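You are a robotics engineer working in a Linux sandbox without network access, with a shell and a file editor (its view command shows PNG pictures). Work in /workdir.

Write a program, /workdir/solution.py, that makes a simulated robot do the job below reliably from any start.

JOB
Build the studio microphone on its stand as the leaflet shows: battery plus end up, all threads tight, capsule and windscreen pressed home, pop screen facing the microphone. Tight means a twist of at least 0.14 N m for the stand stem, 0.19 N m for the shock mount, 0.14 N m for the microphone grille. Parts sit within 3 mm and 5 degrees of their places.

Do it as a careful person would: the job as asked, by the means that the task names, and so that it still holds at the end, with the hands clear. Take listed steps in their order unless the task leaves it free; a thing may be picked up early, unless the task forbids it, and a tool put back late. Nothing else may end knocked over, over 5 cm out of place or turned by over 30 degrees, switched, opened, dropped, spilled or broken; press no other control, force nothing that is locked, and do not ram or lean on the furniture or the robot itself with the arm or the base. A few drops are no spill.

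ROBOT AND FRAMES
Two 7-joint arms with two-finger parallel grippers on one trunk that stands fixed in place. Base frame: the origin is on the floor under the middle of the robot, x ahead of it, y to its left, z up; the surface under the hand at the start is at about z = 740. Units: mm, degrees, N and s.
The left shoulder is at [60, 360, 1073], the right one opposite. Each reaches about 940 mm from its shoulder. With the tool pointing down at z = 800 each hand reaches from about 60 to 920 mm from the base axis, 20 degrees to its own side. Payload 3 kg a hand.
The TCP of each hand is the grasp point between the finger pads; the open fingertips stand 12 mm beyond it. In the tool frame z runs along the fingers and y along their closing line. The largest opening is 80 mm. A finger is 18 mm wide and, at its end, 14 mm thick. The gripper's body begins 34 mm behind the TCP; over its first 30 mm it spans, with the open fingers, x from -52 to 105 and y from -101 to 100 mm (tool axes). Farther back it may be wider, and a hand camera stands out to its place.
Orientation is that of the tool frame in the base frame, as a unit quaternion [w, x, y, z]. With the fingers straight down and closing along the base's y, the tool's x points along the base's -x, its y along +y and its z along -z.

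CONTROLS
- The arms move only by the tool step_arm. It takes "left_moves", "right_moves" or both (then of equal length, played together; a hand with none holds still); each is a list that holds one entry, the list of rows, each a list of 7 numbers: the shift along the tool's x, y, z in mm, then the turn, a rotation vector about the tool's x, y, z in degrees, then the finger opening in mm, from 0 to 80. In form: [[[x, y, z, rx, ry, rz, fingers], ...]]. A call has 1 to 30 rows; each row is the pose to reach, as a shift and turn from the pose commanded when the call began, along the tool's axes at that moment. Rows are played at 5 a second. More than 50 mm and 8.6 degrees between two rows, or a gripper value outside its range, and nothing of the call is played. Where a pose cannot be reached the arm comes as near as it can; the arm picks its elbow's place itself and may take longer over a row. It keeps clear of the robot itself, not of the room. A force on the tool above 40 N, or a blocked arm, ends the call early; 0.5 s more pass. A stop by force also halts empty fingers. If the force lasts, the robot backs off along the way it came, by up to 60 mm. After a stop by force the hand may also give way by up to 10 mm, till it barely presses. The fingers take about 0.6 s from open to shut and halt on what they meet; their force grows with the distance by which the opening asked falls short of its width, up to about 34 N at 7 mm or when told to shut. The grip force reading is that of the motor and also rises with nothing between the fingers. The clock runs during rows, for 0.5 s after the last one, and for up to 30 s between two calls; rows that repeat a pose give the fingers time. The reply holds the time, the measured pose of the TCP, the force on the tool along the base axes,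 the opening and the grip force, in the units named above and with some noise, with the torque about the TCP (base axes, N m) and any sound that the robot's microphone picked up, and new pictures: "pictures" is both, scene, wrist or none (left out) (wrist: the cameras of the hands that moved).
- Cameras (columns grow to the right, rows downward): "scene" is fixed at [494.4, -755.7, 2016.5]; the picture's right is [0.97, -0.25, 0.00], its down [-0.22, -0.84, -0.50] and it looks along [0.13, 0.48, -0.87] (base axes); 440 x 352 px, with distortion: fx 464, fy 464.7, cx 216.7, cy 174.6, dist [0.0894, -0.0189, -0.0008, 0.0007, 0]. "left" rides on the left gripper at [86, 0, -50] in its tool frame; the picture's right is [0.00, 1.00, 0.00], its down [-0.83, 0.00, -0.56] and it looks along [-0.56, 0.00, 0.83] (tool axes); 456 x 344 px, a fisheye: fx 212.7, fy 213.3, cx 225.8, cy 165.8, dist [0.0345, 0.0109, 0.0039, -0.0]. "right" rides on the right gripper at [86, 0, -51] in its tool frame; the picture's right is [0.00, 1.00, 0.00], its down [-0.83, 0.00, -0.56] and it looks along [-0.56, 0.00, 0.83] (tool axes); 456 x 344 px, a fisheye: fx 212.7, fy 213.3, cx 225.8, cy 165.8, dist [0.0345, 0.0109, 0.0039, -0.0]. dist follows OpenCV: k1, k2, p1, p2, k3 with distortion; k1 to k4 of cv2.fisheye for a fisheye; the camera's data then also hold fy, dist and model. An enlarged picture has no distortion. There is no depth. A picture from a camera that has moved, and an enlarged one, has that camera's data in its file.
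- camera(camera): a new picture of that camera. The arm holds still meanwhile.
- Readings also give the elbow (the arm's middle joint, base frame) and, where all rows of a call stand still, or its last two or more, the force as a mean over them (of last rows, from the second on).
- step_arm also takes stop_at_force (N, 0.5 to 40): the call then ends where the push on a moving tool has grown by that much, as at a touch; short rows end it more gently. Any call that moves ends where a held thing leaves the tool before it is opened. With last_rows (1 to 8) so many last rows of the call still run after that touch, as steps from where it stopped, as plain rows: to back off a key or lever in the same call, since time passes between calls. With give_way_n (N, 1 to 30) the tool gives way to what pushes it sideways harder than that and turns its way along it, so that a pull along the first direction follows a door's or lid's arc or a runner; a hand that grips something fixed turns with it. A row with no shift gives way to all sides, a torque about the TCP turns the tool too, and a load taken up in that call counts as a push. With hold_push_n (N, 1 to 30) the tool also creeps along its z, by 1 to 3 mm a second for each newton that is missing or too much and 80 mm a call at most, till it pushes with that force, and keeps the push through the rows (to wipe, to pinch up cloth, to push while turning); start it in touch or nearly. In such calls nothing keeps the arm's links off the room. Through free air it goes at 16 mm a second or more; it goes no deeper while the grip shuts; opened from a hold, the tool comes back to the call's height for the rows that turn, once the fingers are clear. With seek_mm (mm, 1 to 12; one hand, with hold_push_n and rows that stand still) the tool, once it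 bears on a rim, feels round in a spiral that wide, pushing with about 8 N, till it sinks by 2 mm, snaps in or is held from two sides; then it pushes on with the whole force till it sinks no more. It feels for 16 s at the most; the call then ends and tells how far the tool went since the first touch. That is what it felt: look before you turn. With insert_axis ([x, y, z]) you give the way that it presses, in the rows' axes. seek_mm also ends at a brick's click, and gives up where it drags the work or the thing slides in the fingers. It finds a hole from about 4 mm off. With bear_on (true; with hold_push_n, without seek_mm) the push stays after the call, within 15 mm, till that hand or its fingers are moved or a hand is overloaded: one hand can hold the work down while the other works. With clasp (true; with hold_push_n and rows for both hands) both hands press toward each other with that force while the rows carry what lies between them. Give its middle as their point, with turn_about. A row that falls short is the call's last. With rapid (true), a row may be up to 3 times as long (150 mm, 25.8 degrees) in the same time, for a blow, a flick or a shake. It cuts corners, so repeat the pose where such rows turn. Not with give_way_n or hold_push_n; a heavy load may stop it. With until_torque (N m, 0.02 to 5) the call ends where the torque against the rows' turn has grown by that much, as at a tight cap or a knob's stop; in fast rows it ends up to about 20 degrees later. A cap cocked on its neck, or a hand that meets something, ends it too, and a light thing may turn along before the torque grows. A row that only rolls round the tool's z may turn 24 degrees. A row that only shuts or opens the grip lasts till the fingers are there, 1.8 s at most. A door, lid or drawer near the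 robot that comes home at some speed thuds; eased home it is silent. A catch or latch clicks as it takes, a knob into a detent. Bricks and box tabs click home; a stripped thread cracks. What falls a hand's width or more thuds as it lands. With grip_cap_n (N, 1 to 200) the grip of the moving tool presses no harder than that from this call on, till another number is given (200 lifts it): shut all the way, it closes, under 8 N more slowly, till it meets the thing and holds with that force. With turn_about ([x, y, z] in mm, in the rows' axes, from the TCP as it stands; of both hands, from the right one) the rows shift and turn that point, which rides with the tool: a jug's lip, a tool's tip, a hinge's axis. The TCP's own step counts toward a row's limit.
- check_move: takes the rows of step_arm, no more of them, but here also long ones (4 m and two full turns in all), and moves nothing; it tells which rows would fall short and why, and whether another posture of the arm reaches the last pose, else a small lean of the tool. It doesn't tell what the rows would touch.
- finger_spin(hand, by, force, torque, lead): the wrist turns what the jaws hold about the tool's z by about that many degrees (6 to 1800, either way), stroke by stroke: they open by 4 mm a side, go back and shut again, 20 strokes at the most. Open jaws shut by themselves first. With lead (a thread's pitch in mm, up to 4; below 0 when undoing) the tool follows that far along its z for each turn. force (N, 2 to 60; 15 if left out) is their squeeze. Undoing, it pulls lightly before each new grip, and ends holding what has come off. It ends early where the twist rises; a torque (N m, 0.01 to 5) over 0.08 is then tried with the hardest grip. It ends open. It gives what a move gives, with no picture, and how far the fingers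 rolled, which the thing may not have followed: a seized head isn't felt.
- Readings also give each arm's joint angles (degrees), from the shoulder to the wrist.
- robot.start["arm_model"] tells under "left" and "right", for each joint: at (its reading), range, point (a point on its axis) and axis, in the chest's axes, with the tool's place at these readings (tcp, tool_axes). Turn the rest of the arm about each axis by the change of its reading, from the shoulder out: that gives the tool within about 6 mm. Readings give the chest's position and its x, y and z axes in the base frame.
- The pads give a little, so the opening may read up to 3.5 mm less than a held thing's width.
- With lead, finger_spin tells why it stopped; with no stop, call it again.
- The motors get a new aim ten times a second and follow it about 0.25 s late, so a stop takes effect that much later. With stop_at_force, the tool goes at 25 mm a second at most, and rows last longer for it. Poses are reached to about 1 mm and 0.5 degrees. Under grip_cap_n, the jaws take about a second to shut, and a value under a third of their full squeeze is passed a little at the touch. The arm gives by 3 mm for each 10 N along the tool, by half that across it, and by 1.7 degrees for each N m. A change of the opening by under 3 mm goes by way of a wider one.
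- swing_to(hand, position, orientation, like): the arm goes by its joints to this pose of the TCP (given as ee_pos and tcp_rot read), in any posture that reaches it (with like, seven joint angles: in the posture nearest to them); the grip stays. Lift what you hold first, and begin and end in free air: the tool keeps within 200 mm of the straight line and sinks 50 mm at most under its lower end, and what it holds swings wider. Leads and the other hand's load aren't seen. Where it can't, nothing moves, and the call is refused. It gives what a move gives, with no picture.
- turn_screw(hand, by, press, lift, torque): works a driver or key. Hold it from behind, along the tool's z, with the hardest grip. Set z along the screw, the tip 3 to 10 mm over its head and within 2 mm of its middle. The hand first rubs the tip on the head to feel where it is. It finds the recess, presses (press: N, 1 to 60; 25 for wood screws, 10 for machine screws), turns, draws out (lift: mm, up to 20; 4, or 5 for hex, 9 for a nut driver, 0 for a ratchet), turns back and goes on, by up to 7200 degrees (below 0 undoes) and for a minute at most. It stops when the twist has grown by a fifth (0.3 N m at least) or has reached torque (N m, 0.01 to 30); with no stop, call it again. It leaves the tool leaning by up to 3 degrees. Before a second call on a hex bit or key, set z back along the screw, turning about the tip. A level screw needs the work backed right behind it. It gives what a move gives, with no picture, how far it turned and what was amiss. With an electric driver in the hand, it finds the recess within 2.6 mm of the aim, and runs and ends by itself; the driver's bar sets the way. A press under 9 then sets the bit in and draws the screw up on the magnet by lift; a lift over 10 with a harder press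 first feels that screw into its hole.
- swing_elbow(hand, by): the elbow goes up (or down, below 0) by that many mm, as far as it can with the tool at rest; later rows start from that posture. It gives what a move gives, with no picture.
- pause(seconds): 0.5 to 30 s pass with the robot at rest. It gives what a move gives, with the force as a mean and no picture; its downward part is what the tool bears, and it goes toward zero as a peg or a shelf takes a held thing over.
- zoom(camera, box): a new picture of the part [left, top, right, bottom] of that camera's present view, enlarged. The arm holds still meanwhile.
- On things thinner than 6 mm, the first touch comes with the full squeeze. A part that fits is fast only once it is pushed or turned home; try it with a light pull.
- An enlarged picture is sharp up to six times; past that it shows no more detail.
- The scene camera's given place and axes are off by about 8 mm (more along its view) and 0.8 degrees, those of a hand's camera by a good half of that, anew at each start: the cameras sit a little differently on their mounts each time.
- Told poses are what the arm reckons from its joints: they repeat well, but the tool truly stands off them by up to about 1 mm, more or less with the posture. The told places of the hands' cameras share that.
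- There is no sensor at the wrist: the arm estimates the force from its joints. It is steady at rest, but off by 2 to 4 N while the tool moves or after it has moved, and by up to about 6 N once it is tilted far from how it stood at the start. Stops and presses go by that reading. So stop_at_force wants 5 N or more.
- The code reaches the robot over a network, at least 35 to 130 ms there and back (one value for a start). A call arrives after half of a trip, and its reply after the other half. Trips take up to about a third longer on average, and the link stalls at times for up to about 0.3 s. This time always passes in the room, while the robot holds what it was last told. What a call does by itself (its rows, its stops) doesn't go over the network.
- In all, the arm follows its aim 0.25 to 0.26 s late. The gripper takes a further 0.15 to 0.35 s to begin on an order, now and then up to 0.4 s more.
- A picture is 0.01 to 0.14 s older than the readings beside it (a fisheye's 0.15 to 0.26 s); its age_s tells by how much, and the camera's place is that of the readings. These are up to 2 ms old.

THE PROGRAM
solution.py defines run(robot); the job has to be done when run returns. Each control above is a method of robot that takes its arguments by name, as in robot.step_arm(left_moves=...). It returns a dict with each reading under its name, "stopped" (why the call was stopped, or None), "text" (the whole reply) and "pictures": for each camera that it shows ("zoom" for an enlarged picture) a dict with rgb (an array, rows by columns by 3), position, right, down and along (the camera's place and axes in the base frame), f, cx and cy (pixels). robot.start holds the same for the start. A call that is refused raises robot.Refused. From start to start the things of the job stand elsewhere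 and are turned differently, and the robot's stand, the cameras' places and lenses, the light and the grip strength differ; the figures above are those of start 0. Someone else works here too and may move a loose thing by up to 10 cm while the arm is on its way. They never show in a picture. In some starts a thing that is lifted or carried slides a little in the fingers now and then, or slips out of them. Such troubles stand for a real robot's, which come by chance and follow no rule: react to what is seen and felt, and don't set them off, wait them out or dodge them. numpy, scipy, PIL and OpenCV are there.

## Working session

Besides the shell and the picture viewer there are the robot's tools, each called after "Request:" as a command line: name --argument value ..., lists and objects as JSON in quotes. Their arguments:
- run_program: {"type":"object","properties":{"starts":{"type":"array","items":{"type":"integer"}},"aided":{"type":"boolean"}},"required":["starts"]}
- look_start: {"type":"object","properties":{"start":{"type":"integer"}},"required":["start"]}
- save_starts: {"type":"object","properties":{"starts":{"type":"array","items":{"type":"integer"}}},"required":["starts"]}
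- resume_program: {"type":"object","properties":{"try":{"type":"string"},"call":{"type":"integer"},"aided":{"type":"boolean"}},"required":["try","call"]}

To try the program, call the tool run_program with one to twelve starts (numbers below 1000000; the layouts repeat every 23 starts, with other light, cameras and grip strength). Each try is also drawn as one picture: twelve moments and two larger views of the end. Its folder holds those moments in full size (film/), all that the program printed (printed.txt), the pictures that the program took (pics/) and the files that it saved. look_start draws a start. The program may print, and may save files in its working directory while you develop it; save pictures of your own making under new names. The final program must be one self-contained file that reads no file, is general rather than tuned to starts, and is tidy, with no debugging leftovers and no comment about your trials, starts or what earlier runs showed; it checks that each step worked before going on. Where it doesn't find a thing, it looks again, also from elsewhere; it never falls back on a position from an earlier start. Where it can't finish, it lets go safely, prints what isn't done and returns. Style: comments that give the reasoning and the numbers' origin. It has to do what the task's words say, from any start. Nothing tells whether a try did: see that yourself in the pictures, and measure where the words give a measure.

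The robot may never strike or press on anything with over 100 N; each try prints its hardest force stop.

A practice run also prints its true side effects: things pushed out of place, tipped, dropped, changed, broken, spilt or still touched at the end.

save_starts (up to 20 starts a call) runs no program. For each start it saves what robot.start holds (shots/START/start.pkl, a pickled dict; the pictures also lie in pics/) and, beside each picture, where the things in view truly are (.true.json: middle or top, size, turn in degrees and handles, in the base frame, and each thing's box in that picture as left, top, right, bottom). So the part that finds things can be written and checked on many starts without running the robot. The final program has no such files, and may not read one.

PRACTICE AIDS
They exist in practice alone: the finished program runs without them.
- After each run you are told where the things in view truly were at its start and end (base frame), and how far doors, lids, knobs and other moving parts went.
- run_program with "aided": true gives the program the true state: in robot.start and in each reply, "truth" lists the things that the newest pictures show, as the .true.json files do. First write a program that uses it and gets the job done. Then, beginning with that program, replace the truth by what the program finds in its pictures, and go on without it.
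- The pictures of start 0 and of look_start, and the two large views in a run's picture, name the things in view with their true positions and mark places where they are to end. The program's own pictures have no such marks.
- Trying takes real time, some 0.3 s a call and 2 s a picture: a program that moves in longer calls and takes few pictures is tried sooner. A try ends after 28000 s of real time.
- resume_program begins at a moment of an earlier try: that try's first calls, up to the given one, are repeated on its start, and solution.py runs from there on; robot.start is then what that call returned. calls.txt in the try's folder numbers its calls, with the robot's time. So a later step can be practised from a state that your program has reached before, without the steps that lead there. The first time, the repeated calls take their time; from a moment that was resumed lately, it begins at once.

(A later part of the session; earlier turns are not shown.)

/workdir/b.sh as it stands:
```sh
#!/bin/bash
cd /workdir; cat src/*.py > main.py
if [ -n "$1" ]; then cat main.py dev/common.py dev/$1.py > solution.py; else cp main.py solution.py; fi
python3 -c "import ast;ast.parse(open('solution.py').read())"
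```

```bash
cd /workdir && cat src/e_job.py
```

```text
# ---------------------------------------------------------------- the job

# The support at which a thing counts as found, or as being where it is expected. Bare table
# gives under 0.3, and a shiny part in the hand's shadow not much over 0.45.
SEEN, THERE = 0.45, 0.35
TRIES = 6               # for each step


class Job:
    def __init__(self, robot):
        self.robot = robot
        self.hands = left, right = Hand(robot, "left"), Hand(robot, "right")
        left.other, right.other = right, left
        self.base, self.stand, self.leaflet, self.parts = make_kit()
        self.things = [self.base, self.stand, self.leaflet, *self.parts]
        self.planner = Planner(self.hands, self.things, self.parts)
        self.stack = [self.base]        # what is put together
        self.under_way = self.grasp = None      # the part last taken to the stand; the last hold
        self.surveys, self.in_doubt, self.doubted = 0, True, set()

    # ---- getting about

    def nearest_hand(self, point):
        return min(self.hands, key=lambda hand: length(point - hand.shoulder))

    def travel(self, hand, goal):
        hand.go(*self.planner.route(hand, goal), goal)

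    def park(self, hand):
        """Takes the hand to its own side, where the other arm can't meet it."""
        home = np.array([400, 540 * hand.outward, 1080, 0, 0])
        if length(hand.pose - home) > 3:
            self.travel(hand, home)
            hand.straighten()

    def approach(self, hand, goal):
        """Goes to a pose among the things, after a look from above that none has been moved."""
        path = self.planner.route(hand, goal)
        if path[-1, 2] > goal[2] + 30:
            hand.go(*path, within=20)
            path, view = [], hand.zoom(goal[:3] - 30 * UP, 200)
            for thing in (self.base, self.stand, *self.parts):
                if thing not in (*self.stack[1:], *self.doubted, hand.held) and thing.pos is not None:
                    self.check_unmoved(view, thing)
        hand.go(*path, goal)

    def check_unmoved(self, view, thing):
        if len(view.visible_edges([thing], self.things)[0]) > 0.6 * len(thing.edges(view.eye)[0]):
            was = thing.pos, thing.axes
            support = confirm([view], thing, self.things)
            thing.put(*was)
            if support < 0.3:
                self.doubted.add(thing)
                raise Setback(f"the {thing.name} is not where it was")

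    def withdraw(self):
        """Gets both hands out from among the things, with nothing left in them."""
        for hand in sorted(self.hands, key=lambda hand: (bool(hand.held), hand.pose[4])):
            if hand.held:
                self.put_aside(hand)
            elif hand.pos[2] < 1040 and self.surveys:
                hand.fingers(hand.width + 12)
                hand.move(backed(hand.pose, 60), step=15)
            self.park(hand)

    # ---- finding things

    def survey(self):
        """Finds everything on the table. Each survey looks from other places than the last."""
        x, aside = ((560, 0), (620, -70), (530, 60))[self.surveys % 3]
        views, far_views = [], []
        for hand in self.hands:
            for y in hand.outward * (np.array([540, 360, 180, 0]) + aside):
                hand.go(np.array([x, y, 1100, 0, 0]), within=5)
                views.append(hand.zoom(np.array([x + 140, y, TABLE]), 250))
                if self.leaflet.pos is None and abs(y) < 430:
                    far_views.append(hand.zoom(np.array([1000, y, TABLE + 90]), 350))
            table = grid(np.arange(600, 900, 10), y + np.arange(-150, 150, 10), [TABLE])
            hand.table_tint = np.median(sample(views[-1].tints, views[-1].pixels(table)), 0)
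            self.park(hand)
        self.surveys += 1
        self.find_base(views)
        if far_views:
            self.find_leaflet(far_views)
        loose = [thing for thing in (self.stand, *self.parts) if thing not in self.stack]
        for thing in loose:
            if thing is self.under_way or (thing.pos is not None
                                           and confirm(views, thing, self.things) < SEEN):
                thing.pos = None
        # The post and the pop screen come first, since they hide much of what is behind them.
        for thing in sorted(loose, key=lambda thing: thing not in (self.stand, *self.parts[-2:])):
            if thing.pos is None:
                self.find(views, thing)
        self.planner.fence_in()

    def find_base(self, views):
        if self.base.pos is None or confirm(views, self.base, self.things) < SEEN:
            for thing in self.stack:
                thing.pos = None
            self.find(views, self.base)
        if self.base.pos is None:
            raise Setback("the base is not to be seen")
        for hand in self.hands:
            if not hand.mount.any():
                self.calibrate(hand)
        self.restack()

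    def restack(self):
        self.base.pos[2] = TABLE
        for part in self.stack[1:]:
            part.put(*part.place(part.seat))

    def calibrate(self, hand):
        """Finds how the camera sits on the hand, from pictures of the base taken all round."""
        way, views = (self.base.pos - hand.shoulder) * [1, 1, 0], []
        for short, yaw, tilt in ((130, 0, 25), (60, 0, 0), (60, -80, 0), (60, -160, 0)):
            x, y, _ = hand.shoulder + unit(way) * min(length(way) - short, 780)
            hand.go(np.array([x, y, TABLE + 195, bearing(way) + yaw * hand.outward, tilt]), within=5)
            views.append(hand.zoom(self.base.point(15), 100))
            register(views[-1], [self.base], [], 7)
        support, = settle(views, [Slack([self.base], (5, 5, 0), (0, 0, 1))], [], [0.3] * 4, hand,
                          (1.5, 1.2, 0.7, 0.4, 0.3))
        if support < SEEN:
            hand.mount = np.zeros(6)
            raise Setback("the base is not where it was")
        self.park(hand)

    def find_leaflet(self, views):
        """It stands somewhere behind the kit, and matters only as an obstacle."""
        leaflet, fits = self.leaflet, []
        for y in self.base.pos[1] + np.arange(-300, 301, 100):
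            leaflet.put([self.base.pos[0] + 210, y, TABLE], rot([0, LEAFLET_LEAN, 0]))
            for doubt in (40, 10):
                sweep(views, Slack([leaflet], (doubt, doubt, 0), (0, 0, doubt / 6)), [])
            support, = settle(views, [Slack([leaflet], (3, 3, 0), (0, 0, 1))], [], reaches=(8, 5))
            fits.append((support, leaflet.pos, leaflet.axes))
        leaflet.put(*max(fits, key=lambda fit: fit[0])[1:])

    def find(self, views, thing):
        """Looks for a thing on the parts stand's holders, then all over the table: standing,
        and if that doesn't fit well, lying and upside down."""
        holder = dict(zip(self.parts[-2:], (HOLDER, PEG))).get(thing)
        if holder and self.stand.pos is not None:
            thing.put(self.stand.pos + self.stand.axes @ holder, self.stand.axes)
            if confirm(views, thing, self.things, 1.0, 1.0) > 0.4:
                return
        step = max(4, thing.size / 12)
        spots = grid(np.arange(510, 1000, step), np.arange(-640, 640, step), [TABLE])
        for plate, top in ((self.stand, 9), (self.base, 16)):
            if plate is not thing and plate.pos is not None:
                spots[plate.distance(spots + 5 * UP) < 0, 2] += top
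        best = (SEEN, None, np.eye(3))
        for lean in (0, 90, 180) if thing in self.parts else (0,):
            if best[0] < 0.68:
                best = max(best, search(views, thing, self.things, spots, lean), key=lambda f: f[0])
        _, thing.pos, thing.axes = best

    # ---- carrying

    def pick(self, part, plan):
        hand, self.grasp = plan.hand, plan.grasp
        self.park(hand.other)
        hand.fingers(plan.grasp.opening)
        self.approach(hand, backed(plan.pick.pose, APPROACH))
        view = hand.zoom(part.middle, part.size + 12)
        if confirm([view], part, self.things, 2.5) < THERE:
            raise Setback(f"the {part.name} is not where it was")
        axes = part.axes @ rot(plan.pick.turn * UP)
        pose = hand.pose_of(part.pos + axes @ plan.grasp.tcp, axes @ plan.grasp.axes)
        hand.slide_in(pose, APPROACH - 10)
        hand.close(plan.grasp.width, part.squeeze)
        # The pads draw the part's axis to the middle between them, and square it up.
        part.put(part.pos - (part.pos - hand.pos) @ hand.axes[:, 1] * hand.axes[:, 1],
                 hand.axes @ plan.grasp.axes.T)
        hand.hold(part)
        hand.go(backed(hand.pose, 0, 30), step=10, within=3)

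    def let_go(self, hand):
        hand.held = None
        hand.fingers(self.grasp.opening)
        hand.go(backed(hand.pose, APPROACH), step=15, within=3)

    def set_down(self, hand, pose, rest):
        part = hand.held
        self.approach(hand, backed(pose, 0, 20))
        hand.move(backed(pose, 0, -3), step=1.5, stop_at_force=7)
        self.let_go(hand)
        part.put(*rest)

    def put_aside(self, hand):
        part = hand.held
        for rest in self.planner.rests(part):
            stances = self.planner.stances(hand, part, self.grasp, *rest)
            pose = self.planner.safest(hand, part, self.grasp, stances).pose
            if pose is not None:
                return self.set_down(hand, pose, rest)
        raise Setback(f"there is no room to put the {part.name} down")

    def make_handy(self, part, limit):
        """Moves the part to a better spot, if that is worth it. Returns whether it did."""
        detour = part.pos is not None and self.planner.detour(part, limit)
        if detour:
            plan, rest = detour
            self.pick(part, plan)
            self.set_down(plan.hand, plan.place.pose, rest)
        return bool(detour)

    # ---- fitting

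    def look_at_stack(self, hands, focus, radius):
        """A picture from each hand. The stack's place is then known as the first hand reckons,
        and the other view is shifted to agree."""
        views = [hand.zoom(focus, radius) for hand in hands]
        sweep(views[:1], Slack(self.stack, (2, 2, 0.4)), self.things)
        for view in views[1:]:
            register(view, self.stack, self.things)
        return views

    def align(self, hand, part, gap):
        """Measures the held part against its mate, and brings it `gap` over the mouth."""
        focus = (part.place(part.mouth)[0] + part.point(min(part.height, 40))) / 2
        views = self.look_at_stack((hand, hand.other), focus, max(45, part.radius + 25))
        frame = rot(hand.pose[3] * UP)
        # A part that slides in the fingers goes down, and may swing about the closing line.
        slid = Slack([part], (2, 0, 5), (0, 3, 0), frame, hand.pos)
        sweep(views, slid, self.things)
        if np.abs(slid.change).max() < 2.5:
            slid.undo()
            sweep(views, Slack([part], (0.8, 0.8, 0.6), axes=frame), self.things)
        held = Slack([part], (1, 0.5, 1), (0.4, 2 if slid.change.any() else 0.5, 0), frame, hand.pos)
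        mate = Slack([part.mate], (0.7, 0.7, 0.5), (0, 0, 0.5 if part.mate.period else 0))
        supports = settle(views, [held, mate], self.things, [0, 1], reaches=(1.5, 1, 0.6, 0.4, 0.3))
        if supports.min() < THERE:
            hand.read(hand.reply)
            raise Setback(f"the {part.name} or its place is not where it should be")
        hand.hold(part)
        pose = hand.pose_of(hand.pos, rot((part.yaw - part.skew) * UP) @ hand.held_axes.T)
        pose[:3] = part.place(part.mouth + gap)[0] - attitude(*pose[3:]) @ hand.held_at
        hand.go(pose, step=6)

    def fit(self, part, plan):
        """Carries the part to its mate, pushes it on and lets it go."""
        hand, release = plan.hand, part.stop + plan.place.lift
        self.pick(part, plan)
        self.approach(hand, backed(plan.place.pose, 0, part.mouth + 20 - release))
        self.travel(hand.other, self.planner.watch_pose(hand.other, part.place(part.mouth)[0]))
        self.align(hand, part, 4)
        for _ in range(4):
            self.align(hand, part, 1.5)
            # The arm gives by 3 mm for 10 N, so going 5 mm past the stop builds up the push.
            depth, hand.snapped = part.level - release + (0 if plan.place.lift else 5), False
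            hand.move(backed(hand.pose, 0, -depth), step=2, rest=1, stop_at_force=12)
            if part.level < release + 3 and part.snaps and not hand.snapped:
                hand.move(backed(hand.pose, 0, -8), step=2, rest=1, stop_at_force=20)
            if part.level < release + 2.5:
                return self.let_go(hand)
            hand.go(backed(hand.pose, 0, part.mouth + 4 - part.level), step=5, within=3)
        raise Setback(f"the {part.name} doesn't go on")

    def find_on_mate(self, hands, part):
        """Measures how far down on its mate the part is; its pos is None if it isn't there."""
        part.put(*part.place(part.stop))
        views = self.look_at_stack(hands, part.middle, part.size + 25)
        # The battery ends 9 mm down its bore. From the side it shows only if it sticks out.
        sinks = part.name == "battery"
        lowest = part.mouth + 7 - part.height if sinks else part.seat
        fits = [(0.6 if sinks else SEEN, None, np.eye(3))]
        for height in np.arange(lowest, part.mouth + 3, 5):
            part.put(*part.place(height))
            slack = Slack([part], (0.4, 0.4, 1.2), (0, 0, 4 if part.period else 0))
            sweep(views, slack, self.things)
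            support, = settle(views, [slack], self.things)
            fits.append((support, part.pos, part.axes))
        _, part.pos, part.axes = max(fits, key=lambda fit: fit[0])
        if sinks and part.pos is None and self.shines(part.place(part.seat + part.height)[0]):
            part.put(*part.place(part.seat))

    def shines(self, point):
        """Looks straight down the body's bore. Empty, it has a sixth of the table's brightness;
        the battery's cap has a third or more."""
        hand = self.nearest_hand(point)
        self.park(hand.other)
        self.travel(hand, self.planner.peering_pose(hand, point))
        view, = self.look_at_stack([hand], point, 35)
        tints = sample(view.tints, view.pixels(point + 4 * level(np.arange(0, 360, 15))))
        return np.median(tints[:, 0]) - hand.table_tint[0] > np.log(0.24)

    def add(self, part):
        """One of the leaflet's steps."""
        if part is self.under_way or part.pos is None:
            # An earlier try may have left it on the stand, or dropped it there.
            elsewhere = part.pos, part.axes
            for hand in self.hands:
                self.travel(hand, self.planner.watch_pose(hand, part.place(part.mouth)[0]))
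            self.find_on_mate(self.hands, part)
            if part.pos is None:
                part.pos, part.axes = elsewhere
        for _ in range(3):
            if part.pos is None:
                raise Setback(f"the {part.name} is not to be seen")
            if part.is_on():
                return self.screw(part) if part.thread else None
            plan = self.plan_for(part)
            self.under_way = part
            self.fit(part, plan)
            self.find_on_mate((plan.hand, plan.hand.other), part)
        raise Setback(f"the {part.name} doesn't stay in its place")

    def plan_for(self, part):
        """The plan that puts the part in its place. Where it stands awkwardly, it is first
        moved to a better spot, or else what is in the way is."""
        plan = self.planner.direct(part)
        if self.make_handy(part, plan.cost - 70 if plan else np.inf):
            plan = self.planner.direct(part)
        if not plan and (other := self.planner.in_the_way(part)) and self.make_handy(other, np.inf):
            return self.plan_for(part)
        if not plan:
            raise Setback(f"no hand can take the {part.name} where it is")
        return plan

    # ---- threads

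    def steady(self, hand, body):
        """Takes hold of the body, which would turn in its cup along with the grille."""
        self.park(hand.other)
        hand.fingers(50)
        pose, was = self.planner.steadying(hand, body), body.pos
        self.travel(hand, backed(pose, 80))
        views = self.look_at_stack([hand], body.point(60), 60)
        if settle(views, [Slack(self.stack, (1, 1, 0.3))], self.things)[0] < THERE:
            raise Setback("the stand is not where it was")
        hand.slide_in(pose + [*(body.pos - was), 0, 0], 60)
        hand.close(body.grips[0].width, body.squeeze)

    def screw(self, part):
        """Turns the part down its thread and tightens it."""
        hand, spins = self.nearest_hand(part.pos), part.mate.name == "body"
        if spins:
            self.steady(hand.other, part.mate)
        else:
            self.park(hand.other)
        first, last = self.planner.stroke(hand, part)
        hand.fingers(part.grips[0].width + 12)
        self.travel(hand, np.array([*part.point(part.thread.height + 40), (first + last) / 2, 0]))
        self.find_on_mate([hand], part)
        if part.pos is None or not part.is_on():
            raise Setback(f"the {part.name} is not on its thread")
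        hand.slide_in(np.array([*part.point(part.thread.height), (first + last) / 2, 0]), 30)
        self.run_down(hand, part, first, last)
        hand.go(backed(hand.pose, APPROACH), step=15, within=10)
        if not spins:
            # The loose base may have turned along by a few degrees.
            self.find_base([hand.zoom(self.base.point(15), 100)])
        self.find_on_mate([hand], part)
        if part.pos is None or abs(part.level - part.seat) > 2.5:
            raise Setback(f"the {part.name} is stiff, but not down on its seat")
        if spins:
            self.park(hand)
            hand.other.fingers(50)
            hand.other.go(backed(hand.other.pose, 80), step=15)

    def run_down(self, hand, part, first, last):
        """Turns in strokes between two yaws. A rise of the twist ends a stroke, but that may be
        the reading's noise, and the stop takes the hand back a little: `tighten` settles it."""
        width, (_, pitch, _, squeeze) = part.grips[0].width, part.thread
        turned, idle = 0, [hand.twist]
        # Each thread takes three turns; the rest allows for slipping pads.
        while turned < 6 * 360:
            hand.roll_to(first, 24)
            idle.append(hand.twist)
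            hand.close(width, squeeze)
            stiff = hand.roll_to(last, 24 if turned < 2 * 360 else 12, pitch, until_torque=0.3)
            turned += max(first - hand.pose[3], 60)
            hand.fingers(width + 12)
            idle.append(hand.twist)
            if stiff or turned > 3 * 360:
                hand.roll_to(max((first + last) / 2, min(first, last + 60)), 24)
                tight = self.tighten(hand, part, np.mean([*idle, hand.twist]))
                hand.fingers(width + 12)
                if tight:
                    return
        raise Setback(f"the {part.name} doesn't tighten")

    @staticmethod
    def tighten(hand, part, idle):
        """Turns on in small steps till the twist is 0.15 N m over what the job asks: readings
        scatter by 0.08 N m, and three in a row decide. The pads slip before the loose base
        turns along, at 0.7 N m. Returns whether the twist got there."""
        hand.close(part.grips[0].width, 1.5 * part.thread.squeeze)
        twists = [0, 0]
        for count in range(30):
            hand.step([(0, 0, 0, 0, 0, 2 if twists[-1] < 0.2 else 1)])
            twists.append(hand.twist - idle)
            if np.mean(twists[-3:]) > part.thread.twist + 0.15:
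                return True
            if count > 8 and np.mean(twists[-5:]) < 0.12:
                break
        return False

    # ---- the whole

    def persist(self, step, *arguments):
        """Does a step. After a setback the hands draw back, look round and try again."""
        for tries_left in reversed(range(TRIES)):
            try:
                if self.in_doubt:
                    self.withdraw()
                    self.survey()
                    self.in_doubt = False
                return step(*arguments)
            except (Setback, self.robot.Refused) as setback:
                print("setback:", setback)
                self.in_doubt = True
                if not tries_left:
                    raise

    def take_stock(self):
        """Returns the parts that the growing stand would put out of reach."""
        missing = [part.name for part in self.parts if part.pos is None]
        if missing and self.surveys < 3:
            raise Setback("not found: " + ", ".join(missing))
        return [part for part in self.parts if part.pos is not None and not self.planner.direct(part)]

    def build(self):
        awkward = self.persist(self.take_stock)
        for part in self.parts:
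            awkward = [other for other in awkward
                       if other is not part and not self.persist(self.make_handy, other, np.inf)]
            self.persist(self.add, part)
            self.stack.append(part)
            self.restack()
            print("in place:", part.name)
        for hand in self.hands:
            self.persist(self.park, hand)


def run(robot):
    job = Job(robot)
    try:
        job.build()
    except (Setback, robot.Refused):
        with contextlib.suppress(Setback, robot.Refused):
            job.withdraw()
        print("not done:", ", ".join(part.name for part in job.parts if part not in job.stack))
```

```bash
cd /workdir && cat dev/full.py dev/common.py dev/s.py dev/ed.py dev/lie_off.py dev/plan_off.py
```

```text
import sys,os
RESUME=None
PRE=None
_n=[0]; QUIET=[0]; JOB=[None]
def draw(views,things,others,tag):
    ims=[]
    for v in views:
        im=np.ascontiguousarray((255*(v.rgb[...,::-1]/255.)**.7).astype(np.uint8))
        for t,col in zip(things,[(0,255,0),(0,0,255),(255,128,0),(0,255,255),(255,0,255)]*4):
            if t.pos is None: continue
            for u in v.pixels(v.visible_edges([t],others)[0]): cv2.circle(im,tuple(int(x) for x in np.round(u*8)),6,col,-1,cv2.LINE_AA,3)
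        ims.append(cv2.resize(np.ascontiguousarray(im[::-1,::-1]),(456,456)))
    im=np.hstack(ims); cv2.putText(im,tag,(3,30),0,.5,(0,255,255))
    _n[0]+=1; cv2.imwrite('fit_%03d.jpg'%_n[0],im); return 'fit_%03d'%_n[0]
def tr(t):
    q=Count.truth.get(t.name)
    return q and 'true %s z%s yaw %s tilt %s'%(q['centre'][:2],q['foot_top_z'][0],q['yaw'],q['tilt'])
def state(j):
    return dict(n=j.robot.n,T=[(t.pos,t.axes) for t in j.things],H=[dict(mount=h.mount,table_tint=h.table_tint,rest_joints=h.rest_joints,grip=h.grip,pos=h.pos,axes=h.axes,pose=h.pose,width=h.width,held=h.held and h.held.name,held_at=getattr(h,'held_at',None),held_axes=getattr(h,'held_axes',None)) for h in j.hands],stack=[t.name for t in j.stack],surveys=j.surveys,area=j.planner.area,walls=[(w.at,w.half) for w in j.planner.walls])
os.makedirs('v',exist_ok=True)
_zoom=Hand.zoom
def zoom(self,point,radius):
    v=_zoom(self,point,radius); j=JOB[0]; v.n=j.robot.n
    pickle.dump(dict(state(j),side=self.side,png=cv2.imencode('.png',v.rgb)[1],pic=dict(f=v.f,cx=v.centre[0],cy=v.centre[1],position=v.told_eye,right=v.told_axes[:,0],down=v.told_axes[:,1],along=v.told_axes[:,2]),truth=dict(Count.truth)),open('v/%04d.pkl'%v.n,'wb'))
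    return v
Hand.zoom=zoom
_settle=settle
def settle(views,slacks,others,*a,**k):
    s=_settle(views,slacks,others,*a,**k); who=sys._getframe(1).f_code.co_name
    if who=='confirm': who=sys._getframe(2).f_code.co_name
    if who in('align','pick','steady','calibrate'):
        f=draw(views,[t for sl in slacks for t in sl.things],others,who)
        LOG('   #',who,f,s,*[(sl.things[0].name,sl.change) for sl in slacks],'shift',views[-1].shift)
        if who=='align':
            p=slacks[0].things[0]; LOG('   # off',p.pos-p.place(p.mouth)[0],'lean %.1f skew %.1f'%(p.lean,p.skew),'held_at',(p.pos-views[0].hand.pos)@views[0].hand.axes-views[0].hand.held_at,tr(p))
    elif who in('check_unmoved','find_on_mate','find_leaflet'):
        t=slacks[0].things[0]; LOG('   #',who,t.name,s,t.pos,'%.1f'%t.yaw)
    return s
def hook(name,after=None):
    f=getattr(Job,name)
    def g(self,*a):
        LOG('>>',name,*[getattr(x,'name',None) or getattr(x,'side',None) or (x.hand.side+' cost %.0f pick %s place %s lift %d tcp %s op %d'%(x.cost,x.pick.pose,x.place.pose,x.place.lift,x.grasp.tcp,x.grasp.opening) if isinstance(x,Plan) else '') for x in a],'cpu %.0f'%time.process_time(),time.strftime('%H:%M:%S'))
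        r=f(self,*a)
        if after: after(self,r,*a)
        return r
    setattr(Job,name,g)
def after_survey(j,r):
    for t in j.things: LOG('   #',t.name,t.pos,'yaw %.1f lean %.0f'%(t.yaw,t.lean),tr(t))
    LOG('   # mounts',j.hands[0].mount,j.hands[1].mount)
def after_look(j,views,*a): j.last=views
def after_mate(j,r,hands,p): LOG('   # on mate',draw(j.last,[p,p.mate],j.things,'on mate'),p.pos is not None and ('level %.2f (seat %.1f stop %.1f)'%(p.level,p.seat,p.stop),p.pos-p.place(p.level)[0],'skew %.1f'%p.skew),tr(p),'base',j.base.pos,tr(j.base))
def after_shines(j,r,p): v=j.last[0]; LOG('   # shines',r,np.percentile(sample(v.tints,v.pixels(p+4*level(np.arange(0,360,15))))[:,0]-v.hand.table_tint[0],[10,50,90]))
hook('shines',after_shines); hook('survey',after_survey); hook('look_at_stack',after_look); hook('find_on_mate',after_mate)
for n in 'pick fit set_down put_aside withdraw steady screw'.split(): hook(n)
_tighten=Job.tighten
def tighten(hand,part,idle):
    T=[]; st=Hand.step
    def step(s,rows,**k): r=st(s,rows,**k); T.append((s.twist-idle,s.pose[3])); return r
    Hand.step=step
    try: r=_tighten(hand,part,idle)
    finally: Hand.step=st
    T=np.array(T); LOG('   # tighten',part.name,r,'idle %.2f'%idle,' '.join('%.2f'%t for t in T[:,0]),'| dyaw',' '.join('%.1f'%t for t in -np.diff(T[:,1]))); return r
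Job.tighten=staticmethod(tighten)
_persist=Job.persist
def persist(self,step,*a):
    if step.__name__ in('add','screw') and not self.in_doubt:
        self.hands[0].call('pause',seconds=.5)
        pickle.dump(dict(state(self),start={k:v for k,v in self.robot.start.items()}),open('v/ck_%s_%s.pkl'%(step.__name__,a[0].name.split()[-1]),'wb')); LOG('>> CK',step.__name__,a[0].name,self.robot.n)
    return _persist(self,step,*a)
Job.persist=persist
_print=print
def print(*a,**k):
    _print(*a,**k)
    if 'file' not in k: LOG('!!',*a)
def restore(j,st):
    N={t.name:t for t in j.things}
    for t,(p,a) in zip(j.things,st['T']): t.pos,t.axes=p,a
    for h,d in zip(j.hands,st['H']):
        for k in('mount','table_tint','rest_joints','grip'): setattr(h,k,d[k])
    j.stack[:]=[N[n] for n in st['stack']]; j.surveys=st['surveys']; j.in_doubt=False
    j.planner.area=st['area']; j.planner.walls=[Block(a-h,a+h) for a,h in st['walls']]
_run=run; _init=Job.__init__
def init(self,robot): _init(self,robot); JOB[0]=self
Job.__init__=init
def run(robot):
    if not RESUME: return _run(Count(robot))
    st=pickle.load(open('/workdir/runs/'+RESUME,'rb')); now=robot.start; robot=Count(robot,st['n']); robot.start=st['start']
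    j=Job(robot); restore(j,st)
    for h in j.hands: h.read(now)
    if PRE: PRE(j)
    for p in j.parts:
        if p in j.stack: continue
        j.persist(j.add,p)
        j.stack.append(p); j.restack(); print('in place:',p.name)
    for h in j.hands: j.park(h)

# ---- dev helpers
import pickle, time
TRUE={'stand stem':'stem','shock mount':'shock mount','microphone body':'body','name cube':'name cube','green battery':'battery','orange channel ring':'ring','microphone capsule':'capsule','microphone grille':'grille','red windscreen':'windscreen','square post':'post','pop screen':'pop screen','microphone stand base':'base','microphone parts stand':'parts stand'}
np.set_printoptions(precision=2,suppress=True,linewidth=200)
def LOG(*a):
    with open('log.txt','a') as o: print(*a,file=o)
class Count:
    truth={}
    def __init__(s,robot,n=0): s._r=robot; s.n=n; s.start=robot.start; s.Refused=robot.Refused; s.take(robot.start)
    def take(s,r):
        for t in r.get('truth') or []: Count.truth[TRUE.get(t['name'],t['name'])]=t
    def __getattr__(s,k):
        f=getattr(s._r,k)
        def g(**kw):
            s.n+=1; r=f(**kw); s.take(r)
            side='right' if 'right_moves' in kw or 'right' in (kw.get('hand'),kw.get('camera')) else 'left'
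            ex=[l[:170] for l in r['text'].split('\n') if not l.startswith(('clock','left_','right_','chest','stops so far')) and 'joints allow' not in l]
            if k=='zoom': LOG(s.n,k,side[0])
            elif side+'_ee_pos' in r: LOG(s.n,k[:5],side[0],r['clock'],r[side+'_ee_pos'],'F',r[side+'_force'],'T',r[side+'_torque'][2],'w',r[side+'_width'],[round(j) for j in r[side+'_joint angles']],*ex)
            else: LOG(s.n,k,*ex)
            return r
        return g
"""s.py dir... : summary of dev runs"""
import sys,re
for d in sys.argv[1:]:
    L=open(d+'/log.txt').read().split('\n'); print('=====',d,len([l for l in L if l[:1].isdigit()]),'calls')
    cur=''; row={}
    for l in L:
        m=re.match(r'>> CK add (.*) (\d+)',l)
        if m: cur=m[1]; row.setdefault(cur,['@'+m[2]])
        R=row.setdefault(cur,[])
        if l.startswith('>> fit'): m=re.search(r'(left|right) cost (\d+) pick \[(.*?)\]',l); R.append('%s%s t%d'%(m[1][0],m[2],float(m[3].split()[-1])))
        elif l.startswith('>> set_down'): R.append('SETDOWN')
        elif l.startswith('   # pick'): R.append('p'+re.search(r'\[(.*?)\]',l)[1])
        elif l.startswith('   # align'): R.append('a'+'/'.join(re.search(r'\[(.*?)\]',l)[1].split()))
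        elif l.startswith('   # on mate'): m=re.search(r'level (\S+) \(seat (\S+)',l); R.append('L%+.1f'%(float(m[1])-float(m[2])) if m else 'ABSENT')
        elif l.startswith('   # shines'): R.append(l[5:])
        elif l.startswith('   # tighten'): m=re.search(r'(True|False) idle \S+ (.*) \|',l); R.append('T(%s)'%' '.join(m[2].split()[-4:]) if m[1]=='True' else 'f%d'%len(m[2].split()))
        elif l.startswith('!!') and 'in place' not in l: R.append('\n      '+l[:200]+'\n     ')
        elif l[:1].isdigit() and ('heard' in l and 'snap' not in l or 'stopped' in l and 'torque grew' not in l): R.append('<%s %s>'%(l.split()[0],l.split(']')[-1].strip()[:70]))
    for k,R in row.items(): print(' %-11s'%k,*R)
def sub(f,a,b,n=1):
    s=open(f).read(); assert s.count(a)>=1,(f,a); assert n==0 or s.count(a)==n,(f,a,s.count(a)); open(f,'w').write(s.replace(a,b))
def between(f,a,b,new):
    s=open(f).read(); i=s.index(a); j=s.index(b,i); open(f,'w').write(s[:i]+new+s[j:])
A,B,C,D,J=['/workdir/src/%s.py'%x for x in 'a_core b_vision c_hand d_plan e_job'.split()]; F='/workdir/dev/full.py'
"""how often is there a plan for a fallen part"""
exec(open('/workdir/dev/plan_off.py').read().split("if __name__")[0])
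rng=np.random.default_rng(int(sys.argv[1]))
for it in range(int(sys.argv[2])):
  s=int(rng.integers(23)); P,base,stand,parts=world(s)
  for part in parts:
    if part.pos is None: part.put(*part.place(part.seat)); continue
    a,b=part.pos,part.place(0)[0]; lean=180 if part.name in('shock mount','windscreen','capsule','grille') and rng.random()<.3 else 90
    if part.name in ('ring','name cube') and rng.random()<.5: lean=180
    off,tip=part.rest(lean); obs=P.obstacles(part)
    for k in range(200):
        spot=a+(b-a)*rng.random()*.6+rng.normal(0,50,3); spot[2]=TABLE; yaw=rng.uniform(0,360); part.put(spot+rot(yaw*UP)@off,rot(yaw*UP)@tip)
        if spot[0]>510 and spot[0]<900 and part.distance(obs[::3]).min()>3 and all(t.distance(part.skin()[::5]).min()>2 for t in (base,stand)): break
    t0=time.time(); D=min(length((spot-h.shoulder)[:2]) for h in P.hands); h=min(P.hands,key=lambda h:length(spot-h.shoulder))
    msg='s%d %-11s lean %d D%.0f rel %4.0f gap %3.0f'%(s,part.name,lean,D,wrap(yaw-bearing(spot-h.shoulder)),part.distance(obs[::3]).min())
    p=P.direct(part); d=P.detour(part,p.cost-70 if p else np.inf)
    print(msg,'RELAY lean %.0f '%np.degrees(np.arccos(d[1][1][2,2]))+ps(P,d[0]) if d else 'DIRECT '+ps(P,p) if p else 'FAIL','%.0fs'%(time.time()-t0),flush=True)
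    part.put(*part.place(part.seat))
exec(open('/workdir/dev/off.py').read())
TT=json.load(open('/workdir/tmp/truth.json')); LF=json.load(open('/workdir/tmp/leaf.json'))
class RB: start=pickle.load(open('/workdir/shots/7/start.pkl','rb'))
def world(s):
    L,R=Hand(RB,'left'),Hand(RB,'right'); L.other,R.other=R,L
    base,stand,leaf,parts=make_kit(); O=[base,stand,leaf,*parts]; N={t.name:t for t in O}
    for ss in (s,s+23):
        for k,t in TT.get(str(ss),{}).items():
            if k in TRUE: N[TRUE[k]].put([*t['centre'][:2],t['foot_top_z'][0]],rot(t['yaw']*UP))
    if stand.pos is None and parts[9].pos is not None: stand.put(parts[9].pos-parts[9].axes@HOLDER,parts[9].axes)
    x,y,yaw=LF[str(s)]; leaf.put([x,y,740],rot(yaw*UP)@rot([0,30,0]))
    P=Planner((L,R),O,parts); P.fence_in()
    P.foreign=np.vstack([Lathe([(0,0),(r,0),(r,h),(0,h)],at=base.pos+[dx,dy,0]).skin() for dx,dy,r,h in((40,-500,25,150),(-60,-540,30,18),(45,-590,19,118))])
    return P,base,stand,parts
def ps(P,p):
    w=P.walls; P.walls=[]; f=min(P.room(p.hand,backed(st.pose,b),p.grasp.opening,P.foreign) for st in (p.pick,p.place) for b in (0,50)); P.walls=w
    return '%s %3.0f pick y%.0f t%.0f  place y%.0f t%.0f  tcp %s op %d lift %d'%(p.hand.side[0],p.cost,*p.pick.pose[3:],*p.place.pose[3:],p.grasp.tcp.round().astype(int)[::2],p.grasp.opening-p.grasp.width,p.place.lift)+(' FOREIGN %.0f'%f if f<25 else '')
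if __name__=='__main__':
  for s in map(int,sys.argv[1:]):
    P,base,stand,parts=world(s); print('== layout',s,base.pos,[t.name for t in parts if t.pos is None]); t0=time.time()
    awkward=[p for p in parts if p.pos is not None and not P.direct(p)]; print('  awkward',[p.name for p in awkward],'%.0fs'%(time.time()-t0))
    for part in parts:
        t0=time.time()
        for a in list(awkward):
            d=P.detour(a,np.inf)
            if d: print('  EARLY',a.name,a.pos,'->',d[1][0].round(),'lean %.0f'%np.degrees(np.arccos(d[1][1][2,2])),ps(P,d[0]),'%.0fs'%(time.time()-t0)); a.put(*d[1]); awkward.remove(a)
        if part in awkward: awkward.remove(part)
        if part.pos is not None:
            p=P.direct(part); d=p and P.detour(part,p.cost-70)
            if d: print('  RELAY',part.name,part.pos,'->',d[1][0].round(),ps(P,d[0]),'instead of',ps(P,p)); part.put(*d[1]); p=P.direct(part)
            if p: print('  %-11s'%part.name,ps(P,p),'D%.0f'%length((part.pos-p.hand.shoulder)[:2]),'%.0fs'%(time.time()-t0),flush=True)
            else: print('  FAIL',part.name,part.pos,'%.0fs'%(time.time()-t0),flush=True)
        part.put(*part.place(part.stop))
        if part.thread:
            h=min(P.hands,key=lambda h:length(part.pos-h.shoulder))
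            try: print('     arc',h.side[0],np.round(P.stroke(h,part)),P.steadying(h.other,parts[2]).round() if part.name=='grille' else '')
            except Setback as e: print('  FAIL',e)
        part.put(*part.place(part.seat))
```

```bash
cd /workdir && cp -r src old/src_v4 && ./b.sh full && grep -n "^RESUME" solution.py
```

```text
1677:RESUME=None
```

Request:
run_program --starts '[4,5,9,11,14,17,20,3]' --aided true

```text
start 4: the program ran to its end; ended at 979 s after 501 calls; force stops 0; side effects: none; picture: runs/036_start4/film.png
truly, at the start (base frame, mm): microphone body middle [853.0, -37.0, 797.0], turned -61.0 degrees; name cube middle [735.0, 361.0, 755.0], turned 131.0 degrees; green battery middle [803.0, -251.0, 765.0], turned 161.0 degrees; orange channel ring middle [597.0, 276.0, 744.0], turned -91.0 degrees; square post middle [710.0, -217.0, 819.0], turned -74.0 degrees; pop screen middle [697.0, -281.0, 824.0], turned -74.0 degrees; stand stem middle [604.0, -66.0, 765.0], turned -107.0 degrees; shock mount middle [833.0, 227.0, 765.0], turned 117.0 degrees; microphone capsule middle [659.0, -198.0, 765.0], turned -166.0 degrees; microphone grille middle [746.0, 461.0, 765.0], turned -12.0 degrees; red windscreen middle [605.0, 65.0, 767.0], turned -136.0 degrees; microphone stand base middle [740.0, 75.0, 760.0], turned -90.0 degrees; microphone leaflet middle [1045.0, 150.0, 873.0], turned -93.0 degrees; top bush middle [680.0, -565.0, 748.0], turned -90.0 degrees
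truly, at the end (base frame, mm): microphone body middle [740.0, 100.0, 875.0], turned -41.0 degrees; name cube middle [740.0, 100.0, 865.0], turned 87.0 degrees; green battery middle [740.0, 100.0, 898.0], turned 62.0 degrees; orange channel ring middle [740.0, 100.0, 920.0], turned -120.0 degrees; square post middle [740.0, 25.0, 826.0], turned 0.0 degrees; pop screen middle [740.0, 25.0, 931.0], turned -90.0 degrees; stand stem middle [740.0, 100.0, 786.0], turned -107.0 degrees; shock mount middle [740.0, 100.0, 825.0], turned 88.0 degrees; microphone capsule middle [740.0, 100.0, 941.0], turned -110.0 degrees; microphone grille middle [740.0, 100.0, 950.0], turned -115.0 degrees; red windscreen middle [740.0, 100.0, 965.0], turned -132.0 degrees; top bush middle [680.0, -565.0, 748.0], turned -90.0 degrees; brass collar middle [680.0, -465.0, 749.0], turned -90.0 degrees
in place: stem
in place: shock mount
in place: body
in place: name cube
in place: battery
in place: ring
in place: capsule
in place: grille
setback: the windscreen is not where it was
in place: windscreen
in place: post
in place: pop screen

start 5: the program ran to its end; ended at 737 s after 299 calls; force stops 0; side effects: none; picture: runs/036_start5/film.png
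truly, at the start (base frame, mm): microphone body middle [810.0, -303.0, 806.0], turned -73.0 degrees; name cube middle [747.0, 323.0, 755.0], turned -76.0 degrees; green battery middle [591.0, -198.0, 765.0], turned 44.0 degrees; orange channel ring middle [856.0, 292.0, 744.0], turned 72.0 degrees; square post middle [849.0, -338.0, 819.0], turned -90.0 degrees; pop screen middle [819.0, -396.0, 824.0], turned -90.0 degrees; stand stem middle [773.0, 139.0, 765.0], turned 132.0 degrees; shock mount middle [699.0, 159.0, 765.0], turned -169.0 degrees; microphone capsule middle [670.0, -386.0, 756.0], turned 170.0 degrees; microphone grille middle [602.0, 337.0, 765.0], turned 2.0 degrees; red windscreen middle [845.0, 163.0, 767.0], turned -100.0 degrees; microphone stand base middle [740.0, -25.0, 760.0], turned -90.0 degrees
truly, at the end (base frame, mm): microphone body middle [810.0, -303.0, 806.0], turned -73.0 degrees; name cube middle [747.0, 323.0, 755.0], turned -76.0 degrees; green battery middle [591.0, -198.0, 765.0], turned 44.0 degrees; orange channel ring middle [856.0, 292.0, 744.0], turned 72.0 degrees; square post middle [849.0, -338.0, 819.0], turned -90.0 degrees; pop screen middle [819.0, -396.0, 824.0], turned -90.0 degrees; stand stem middle [742.0, 1.0, 786.0], turned 106.0 degrees; shock mount middle [715.0, 127.0, 766.0], turned -152.0 degrees; microphone capsule middle [670.0, -386.0, 756.0], turned 170.0 degrees; microphone grille middle [602.0, 337.0, 765.0], turned 2.0 degrees; red windscreen middle [845.0, 163.0, 767.0], turned -100.0 degrees; brass collar middle [680.0, -565.0, 749.0], turned -90.0 degrees
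in place: stem
setback: the shock mount slipped out of the fingers
setback: the shock mount is not where it was
setback: the shock mount is not where it was
setback: the shock mount is not where it was
setback: the shock mount is not where it was
setback: the shock mount is not where it was
not done: shock mount, body, name cube, battery, ring, capsule, grille, windscreen, post, pop screen

start 9: the program ran to its end; ended at 956 s after 506 calls; force stops 0; side effects: none; picture: runs/036_start9/film.png
truly, at the start (base frame, mm): microphone body middle [653.0, -294.0, 797.0], turned -71.0 degrees; name cube middle [833.0, 374.0, 755.0], turned 169.0 degrees; green battery middle [902.0, -280.0, 765.0], turned -49.0 degrees; orange channel ring middle [756.0, 164.0, 744.0], turned 31.0 degrees; square post middle [833.0, -179.0, 819.0], turned -98.0 degrees; pop screen middle [795.0, -232.0, 824.0], turned -98.0 degrees; stand stem middle [573.0, -119.0, 765.0], turned 176.0 degrees; shock mount middle [614.0, 107.0, 765.0], turned -52.0 degrees; microphone capsule middle [638.0, -375.0, 756.0], turned 27.0 degrees; microphone grille middle [631.0, 376.0, 765.0], turned 16.0 degrees; red windscreen middle [711.0, 330.0, 767.0], turned -73.0 degrees; clear tube middle [780.0, -475.0, 815.0], turned -90.0 degrees; brass collar middle [680.0, -515.0, 749.0], turned -90.0 degrees; striped drum middle [785.0, -565.0, 799.0], turned -90.0 degrees; top bush middle [680.0, -615.0, 748.0], turned -90.0 degrees; microphone stand base middle [740.0, 25.0, 760.0], turned -90.0 degrees
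truly, at the end (base frame, mm): microphone body middle [739.0, 50.0, 875.0], turned -44.0 degrees; name cube middle [739.0, 50.0, 865.0], turned -179.0 degrees; orange channel ring middle [740.0, 50.0, 920.0], turned 46.0 degrees; square post middle [740.0, -25.0, 826.0], turned 1.0 degrees; pop screen middle [740.0, -25.0, 931.0], turned -89.0 degrees; stand stem middle [739.0, 50.0, 786.0], turned -178.0 degrees; shock mount middle [739.0, 50.0, 825.0], turned -67.0 degrees; microphone capsule middle [739.0, 50.0, 941.0], turned 112.0 degrees; microphone grille middle [739.0, 50.0, 950.0], turned -88.0 degrees; red windscreen middle [739.0, 50.0, 965.0], turned -113.0 degrees; brass collar middle [680.0, -515.0, 749.0], turned -90.0 degrees; top bush middle [680.0, -615.0, 748.0], turned -90.0 degrees
in place: stem
in place: shock mount
in place: body
in place: name cube
in place: battery
in place: ring
in place: capsule
in place: grille
in place: windscreen
in place: post
in place: pop screen

start 11: the program ran to its end; ended at 761 s after 398 calls; force stops 0; side effects: none; picture: runs/036_start11/film.png
truly, at the start (base frame, mm): microphone body middle [919.0, -126.0, 797.0], turned 50.0 degrees; name cube middle [815.0, 278.0, 755.0], turned -38.0 degrees; green battery middle [606.0, 66.0, 765.0], turned -147.0 degrees; orange channel ring middle [838.0, 433.0, 744.0], turned 177.0 degrees; square post middle [753.0, -275.0, 819.0], turned -91.0 degrees; pop screen middle [722.0, -332.0, 824.0], turned -91.0 degrees; stand stem middle [620.0, 212.0, 765.0], turned -107.0 degrees; shock mount middle [659.0, -47.0, 765.0], turned 28.0 degrees; microphone capsule middle [711.0, -119.0, 756.0], turned 61.0 degrees; microphone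 grille middle [897.0, 80.0, 765.0], turned 108.0 degrees; red windscreen middle [725.0, 189.0, 767.0], turned -75.0 degrees; microphone parts stand middle [716.0, -268.0, 764.0], turned -91.0 degrees; clear tube middle [830.0, -475.0, 815.0], turned -90.0 degrees; brass collar middle [730.0, -515.0, 749.0], turned -90.0 degrees; microphone stand base middle [790.0, 25.0, 760.0], turned -90.0 degrees; striped drum middle [835.0, -565.0, 799.0], turned -90.0 degrees
truly, at the end (base frame, mm): microphone body middle [790.0, 50.0, 875.0], turned 85.0 degrees; name cube middle [790.0, 50.0, 865.0], turned 0.0 degrees; green battery middle [790.0, 51.0, 898.0], turned -161.0 degrees; orange channel ring middle [790.0, 50.0, 920.0], turned 64.0 degrees; square post middle [753.0, -275.0, 819.0], turned -91.0 degrees; pop screen middle [722.0, -332.0, 824.0], turned -91.0 degrees; stand stem middle [790.0, 50.0, 786.0], turned -113.0 degrees; shock mount middle [790.0, 50.0, 825.0], turned 29.0 degrees; microphone capsule middle [711.0, -119.0, 756.0], turned 61.0 degrees; microphone grille middle [640.0, 132.0, 765.0], turned -67.0 degrees; red windscreen middle [725.0, 189.0, 767.0], turned -75.0 degrees
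in place: stem
in place: shock mount
in place: body
in place: name cube
in place: battery
in place: ring
setback: no hand can take the capsule where it is
setback: no hand can take the capsule where it is
setback: no hand can take the capsule where it is
setback: no hand can take the capsule where it is
setback: no hand can take the capsule where it is
setback: no hand can take the capsule where it is
not done: capsule, grille, windscreen, post, pop screen

start 14: the program ran to its end; ended at 1353 s after 708 calls; force stops 0; side effects: none; picture: runs/036_start14/film.png
truly, at the start (base frame, mm): microphone body middle [902.0, -33.0, 797.0], turned -56.0 degrees; name cube middle [898.0, 238.0, 755.0], turned -117.0 degrees; green battery middle [673.0, -125.0, 765.0], turned 164.0 degrees; orange channel ring middle [692.0, 309.0, 744.0], turned 75.0 degrees; square post middle [805.0, -268.0, 819.0], turned -87.0 degrees; pop screen middle [778.0, -327.0, 824.0], turned -87.0 degrees; stand stem middle [746.0, 142.0, 765.0], turned -87.0 degrees; shock mount middle [805.0, 177.0, 765.0], turned -95.0 degrees; microphone capsule middle [637.0, -186.0, 756.0], turned 26.0 degrees; microphone grille middle [814.0, 434.0, 765.0], turned 145.0 degrees; red windscreen middle [672.0, 162.0, 767.0], turned -138.0 degrees; microphone parts stand middle [768.0, -264.0, 764.0], turned -87.0 degrees; clear tube middle [830.0, -475.0, 815.0], turned -90.0 degrees; brass collar middle [730.0, -515.0, 749.0], turned -90.0 degrees
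truly, at the end (base frame, mm): microphone body middle [789.0, 51.0, 875.0], turned -45.0 degrees; name cube middle [789.0, 50.0, 865.0], turned -179.0 degrees; green battery middle [790.0, 50.0, 898.0], turned 152.0 degrees; orange channel ring middle [790.0, 50.0, 920.0], turned -6.0 degrees; square post middle [805.0, -268.0, 819.0], turned -87.0 degrees; pop screen middle [778.0, -327.0, 824.0], turned -87.0 degrees; stand stem middle [789.0, 51.0, 786.0], turned -113.0 degrees; shock mount middle [789.0, 51.0, 825.0], turned -120.0 degrees; microphone capsule middle [789.0, 51.0, 941.0], turned 17.0 degrees; microphone grille middle [789.0, 51.0, 950.0], turned 21.0 degrees; red windscreen middle [668.0, 179.0, 767.0], turned -139.0 degrees
in place: stem
in place: shock mount
in place: body
in place: name cube
in place: battery
in place: ring
in place: capsule
in place: grille
setback: the left hand falls short of its goal
setback: the left hand falls short of its goal
setback: the left hand falls short of its goal
setback: the left hand falls short of its goal
setback: the left hand falls short of its goal
setback: the left hand falls short of its goal
not done: windscreen, post, pop screen

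start 17: the program ran to its end; ended at 982 s after 497 calls; force stops 0; side effects: none; picture: runs/036_start17/film.png
truly, at the start (base frame, mm): microphone body middle [796.0, -354.0, 797.0], turned -132.0 degrees; name cube middle [687.0, 368.0, 755.0], turned 139.0 degrees; green battery middle [814.0, -189.0, 774.0], turned -147.0 degrees; orange channel ring middle [615.0, 32.0, 744.0], turned 151.0 degrees; square post middle [842.0, -208.0, 819.0], turned -74.0 degrees; pop screen middle [829.0, -272.0, 824.0], turned -74.0 degrees; stand stem middle [655.0, 161.0, 765.0], turned -46.0 degrees; shock mount middle [770.0, 189.0, 765.0], turned -9.0 degrees; microphone capsule middle [574.0, -120.0, 756.0], turned 80.0 degrees; microphone grille middle [668.0, 271.0, 765.0], turned 95.0 degrees; red windscreen middle [887.0, -31.0, 767.0], turned 12.0 degrees; microphone stand base middle [740.0, 25.0, 760.0], turned -90.0 degrees; microphone parts stand middle [804.0, -213.0, 764.0], turned -74.0 degrees; clear tube middle [780.0, -475.0, 815.0], turned -90.0 degrees; brass collar middle [680.0, -515.0, 749.0], turned -90.0 degrees
truly, at the end (base frame, mm): microphone body middle [739.0, 50.0, 875.0], turned -36.0 degrees; name cube middle [739.0, 50.0, 865.0], turned 88.0 degrees; green battery middle [740.0, 50.0, 898.0], turned -91.0 degrees; orange channel ring middle [739.0, 50.0, 920.0], turned 134.0 degrees; square post middle [740.0, -25.0, 826.0], turned 0.0 degrees; pop screen middle [740.0, -25.0, 931.0], turned -90.0 degrees; stand stem middle [739.0, 50.0, 786.0], turned -46.0 degrees; shock mount middle [739.0, 50.0, 825.0], turned -33.0 degrees; microphone capsule middle [739.0, 50.0, 941.0], turned 77.0 degrees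; microphone grille middle [739.0, 50.0, 950.0], turned 56.0 degrees; red windscreen middle [739.0, 50.0, 965.0], turned 17.0 degrees; brass collar middle [680.0, -515.0, 749.0], turned -90.0 degrees; top bush middle [680.0, -615.0, 748.0], turned -90.0 degrees
in place: stem
in place: shock mount
in place: body
setback: the name cube is not where it was
in place: name cube
in place: battery
in place: ring
in place: capsule
in place: grille
in place: windscreen
in place: post
in place: pop screen

start 20: the program ran to its end; ended at 1116 s after 508 calls; force stops 0; side effects: none; picture: runs/036_start20/film.png
truly, at the start (base frame, mm): microphone body middle [750.0, 221.0, 797.0], turned -110.0 degrees; name cube middle [833.0, 426.0, 755.0], turned 116.0 degrees; green battery middle [620.0, 84.0, 765.0], turned -107.0 degrees; orange channel ring middle [644.0, 470.0, 744.0], turned -175.0 degrees; square post middle [784.0, -222.0, 819.0], turned -99.0 degrees; pop screen middle [746.0, -275.0, 824.0], turned -99.0 degrees; stand stem middle [822.0, 318.0, 765.0], turned -128.0 degrees; shock mount middle [625.0, -31.0, 765.0], turned 88.0 degrees; microphone capsule middle [734.0, -57.0, 756.0], turned -121.0 degrees; microphone grille middle [683.0, 368.0, 765.0], turned 106.0 degrees; red windscreen middle [575.0, 273.0, 767.0], turned 129.0 degrees; microphone parts stand middle [748.0, -210.0, 764.0], turned -99.0 degrees; clear tube middle [780.0, -425.0, 815.0], turned -90.0 degrees; brass collar middle [680.0, -465.0, 749.0], turned -90.0 degrees; microphone stand base middle [740.0, 75.0, 760.0], turned -90.0 degrees; striped drum middle [785.0, -515.0, 799.0], turned -90.0 degrees
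truly, at the end (base frame, mm): microphone body middle [741.0, 100.0, 875.0], turned -139.0 degrees; name cube middle [741.0, 100.0, 865.0], turned 89.0 degrees; green battery middle [741.0, 99.0, 898.0], turned -120.0 degrees; orange channel ring middle [741.0, 100.0, 920.0], turned 93.0 degrees; square post middle [784.0, -222.0, 819.0], turned -99.0 degrees; pop screen middle [746.0, -275.0, 824.0], turned -99.0 degrees; stand stem middle [740.0, 100.0, 786.0], turned -174.0 degrees; shock mount middle [740.0, 100.0, 825.0], turned 84.0 degrees; microphone capsule middle [741.0, 100.0, 941.0], turned -120.0 degrees; microphone grille middle [683.0, 368.0, 765.0], turned 106.0 degrees; red windscreen middle [575.0, 273.0, 767.0], turned 129.0 degrees; top bush middle [680.0, -565.0, 748.0], turned -90.0 degrees; brass collar middle [680.0, -465.0, 749.0], turned -90.0 degrees
in place: stem
in place: shock mount
in place: body
setback: the name cube is not where it was
in place: name cube
in place: battery
in place: ring
in place: capsule
setback: no hand can take the grille where it is
setback: no hand can take the grille where it is
setback: no hand can take the grille where it is
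setback: no hand can take the grille where it is
setback: no hand can take the grille where it is
setback: no hand can take the grille where it is
not done: grille, windscreen, post, pop screen

start 3: the program ran to its end; ended at 932 s after 490 calls; force stops 0; side effects: none; picture: runs/036_start3/film.png
truly, at the start (base frame, mm): microphone body middle [642.0, -184.0, 797.0], turned -54.0 degrees; name cube middle [677.0, 486.0, 755.0], turned -125.0 degrees; green battery middle [773.0, -95.0, 765.0], turned 138.0 degrees; orange channel ring middle [713.0, 297.0, 744.0], turned 57.0 degrees; square post middle [863.0, -236.0, 819.0], turned -84.0 degrees; pop screen middle [840.0, -297.0, 824.0], turned -84.0 degrees; stand stem middle [705.0, 203.0, 765.0], turned 135.0 degrees; shock mount middle [639.0, -8.0, 765.0], turned -41.0 degrees; microphone capsule middle [821.0, -96.0, 756.0], turned -172.0 degrees; microphone grille middle [911.0, 131.0, 765.0], turned -137.0 degrees; red windscreen middle [789.0, 417.0, 767.0], turned -143.0 degrees; clear tube middle [830.0, -425.0, 815.0], turned -90.0 degrees; microphone parts stand middle [825.0, -234.0, 764.0], turned -84.0 degrees; brass collar middle [730.0, -465.0, 749.0], turned -90.0 degrees; striped drum middle [835.0, -515.0, 799.0], turned -90.0 degrees; top bush middle [730.0, -565.0, 748.0], turned -90.0 degrees
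truly, at the end (base frame, mm): microphone body middle [790.0, 100.0, 875.0], turned -51.0 degrees; name cube middle [790.0, 99.0, 865.0], turned -180.0 degrees; green battery middle [791.0, 100.0, 898.0], turned 127.0 degrees; orange channel ring middle [791.0, 100.0, 920.0], turned 0.0 degrees; square post middle [790.0, 25.0, 826.0], turned 0.0 degrees; pop screen middle [790.0, 25.0, 931.0], turned -90.0 degrees; stand stem middle [790.0, 100.0, 786.0], turned 84.0 degrees; shock mount middle [790.0, 100.0, 825.0], turned -46.0 degrees; microphone capsule middle [790.0, 100.0, 941.0], turned -155.0 degrees; microphone grille middle [790.0, 100.0, 950.0], turned -24.0 degrees; red windscreen middle [790.0, 100.0, 965.0], turned 172.0 degrees
in place: stem
in place: shock mount
in place: body
in place: name cube
in place: battery
in place: ring
in place: capsule
in place: grille
in place: windscreen
in place: post
in place: pop screen
```

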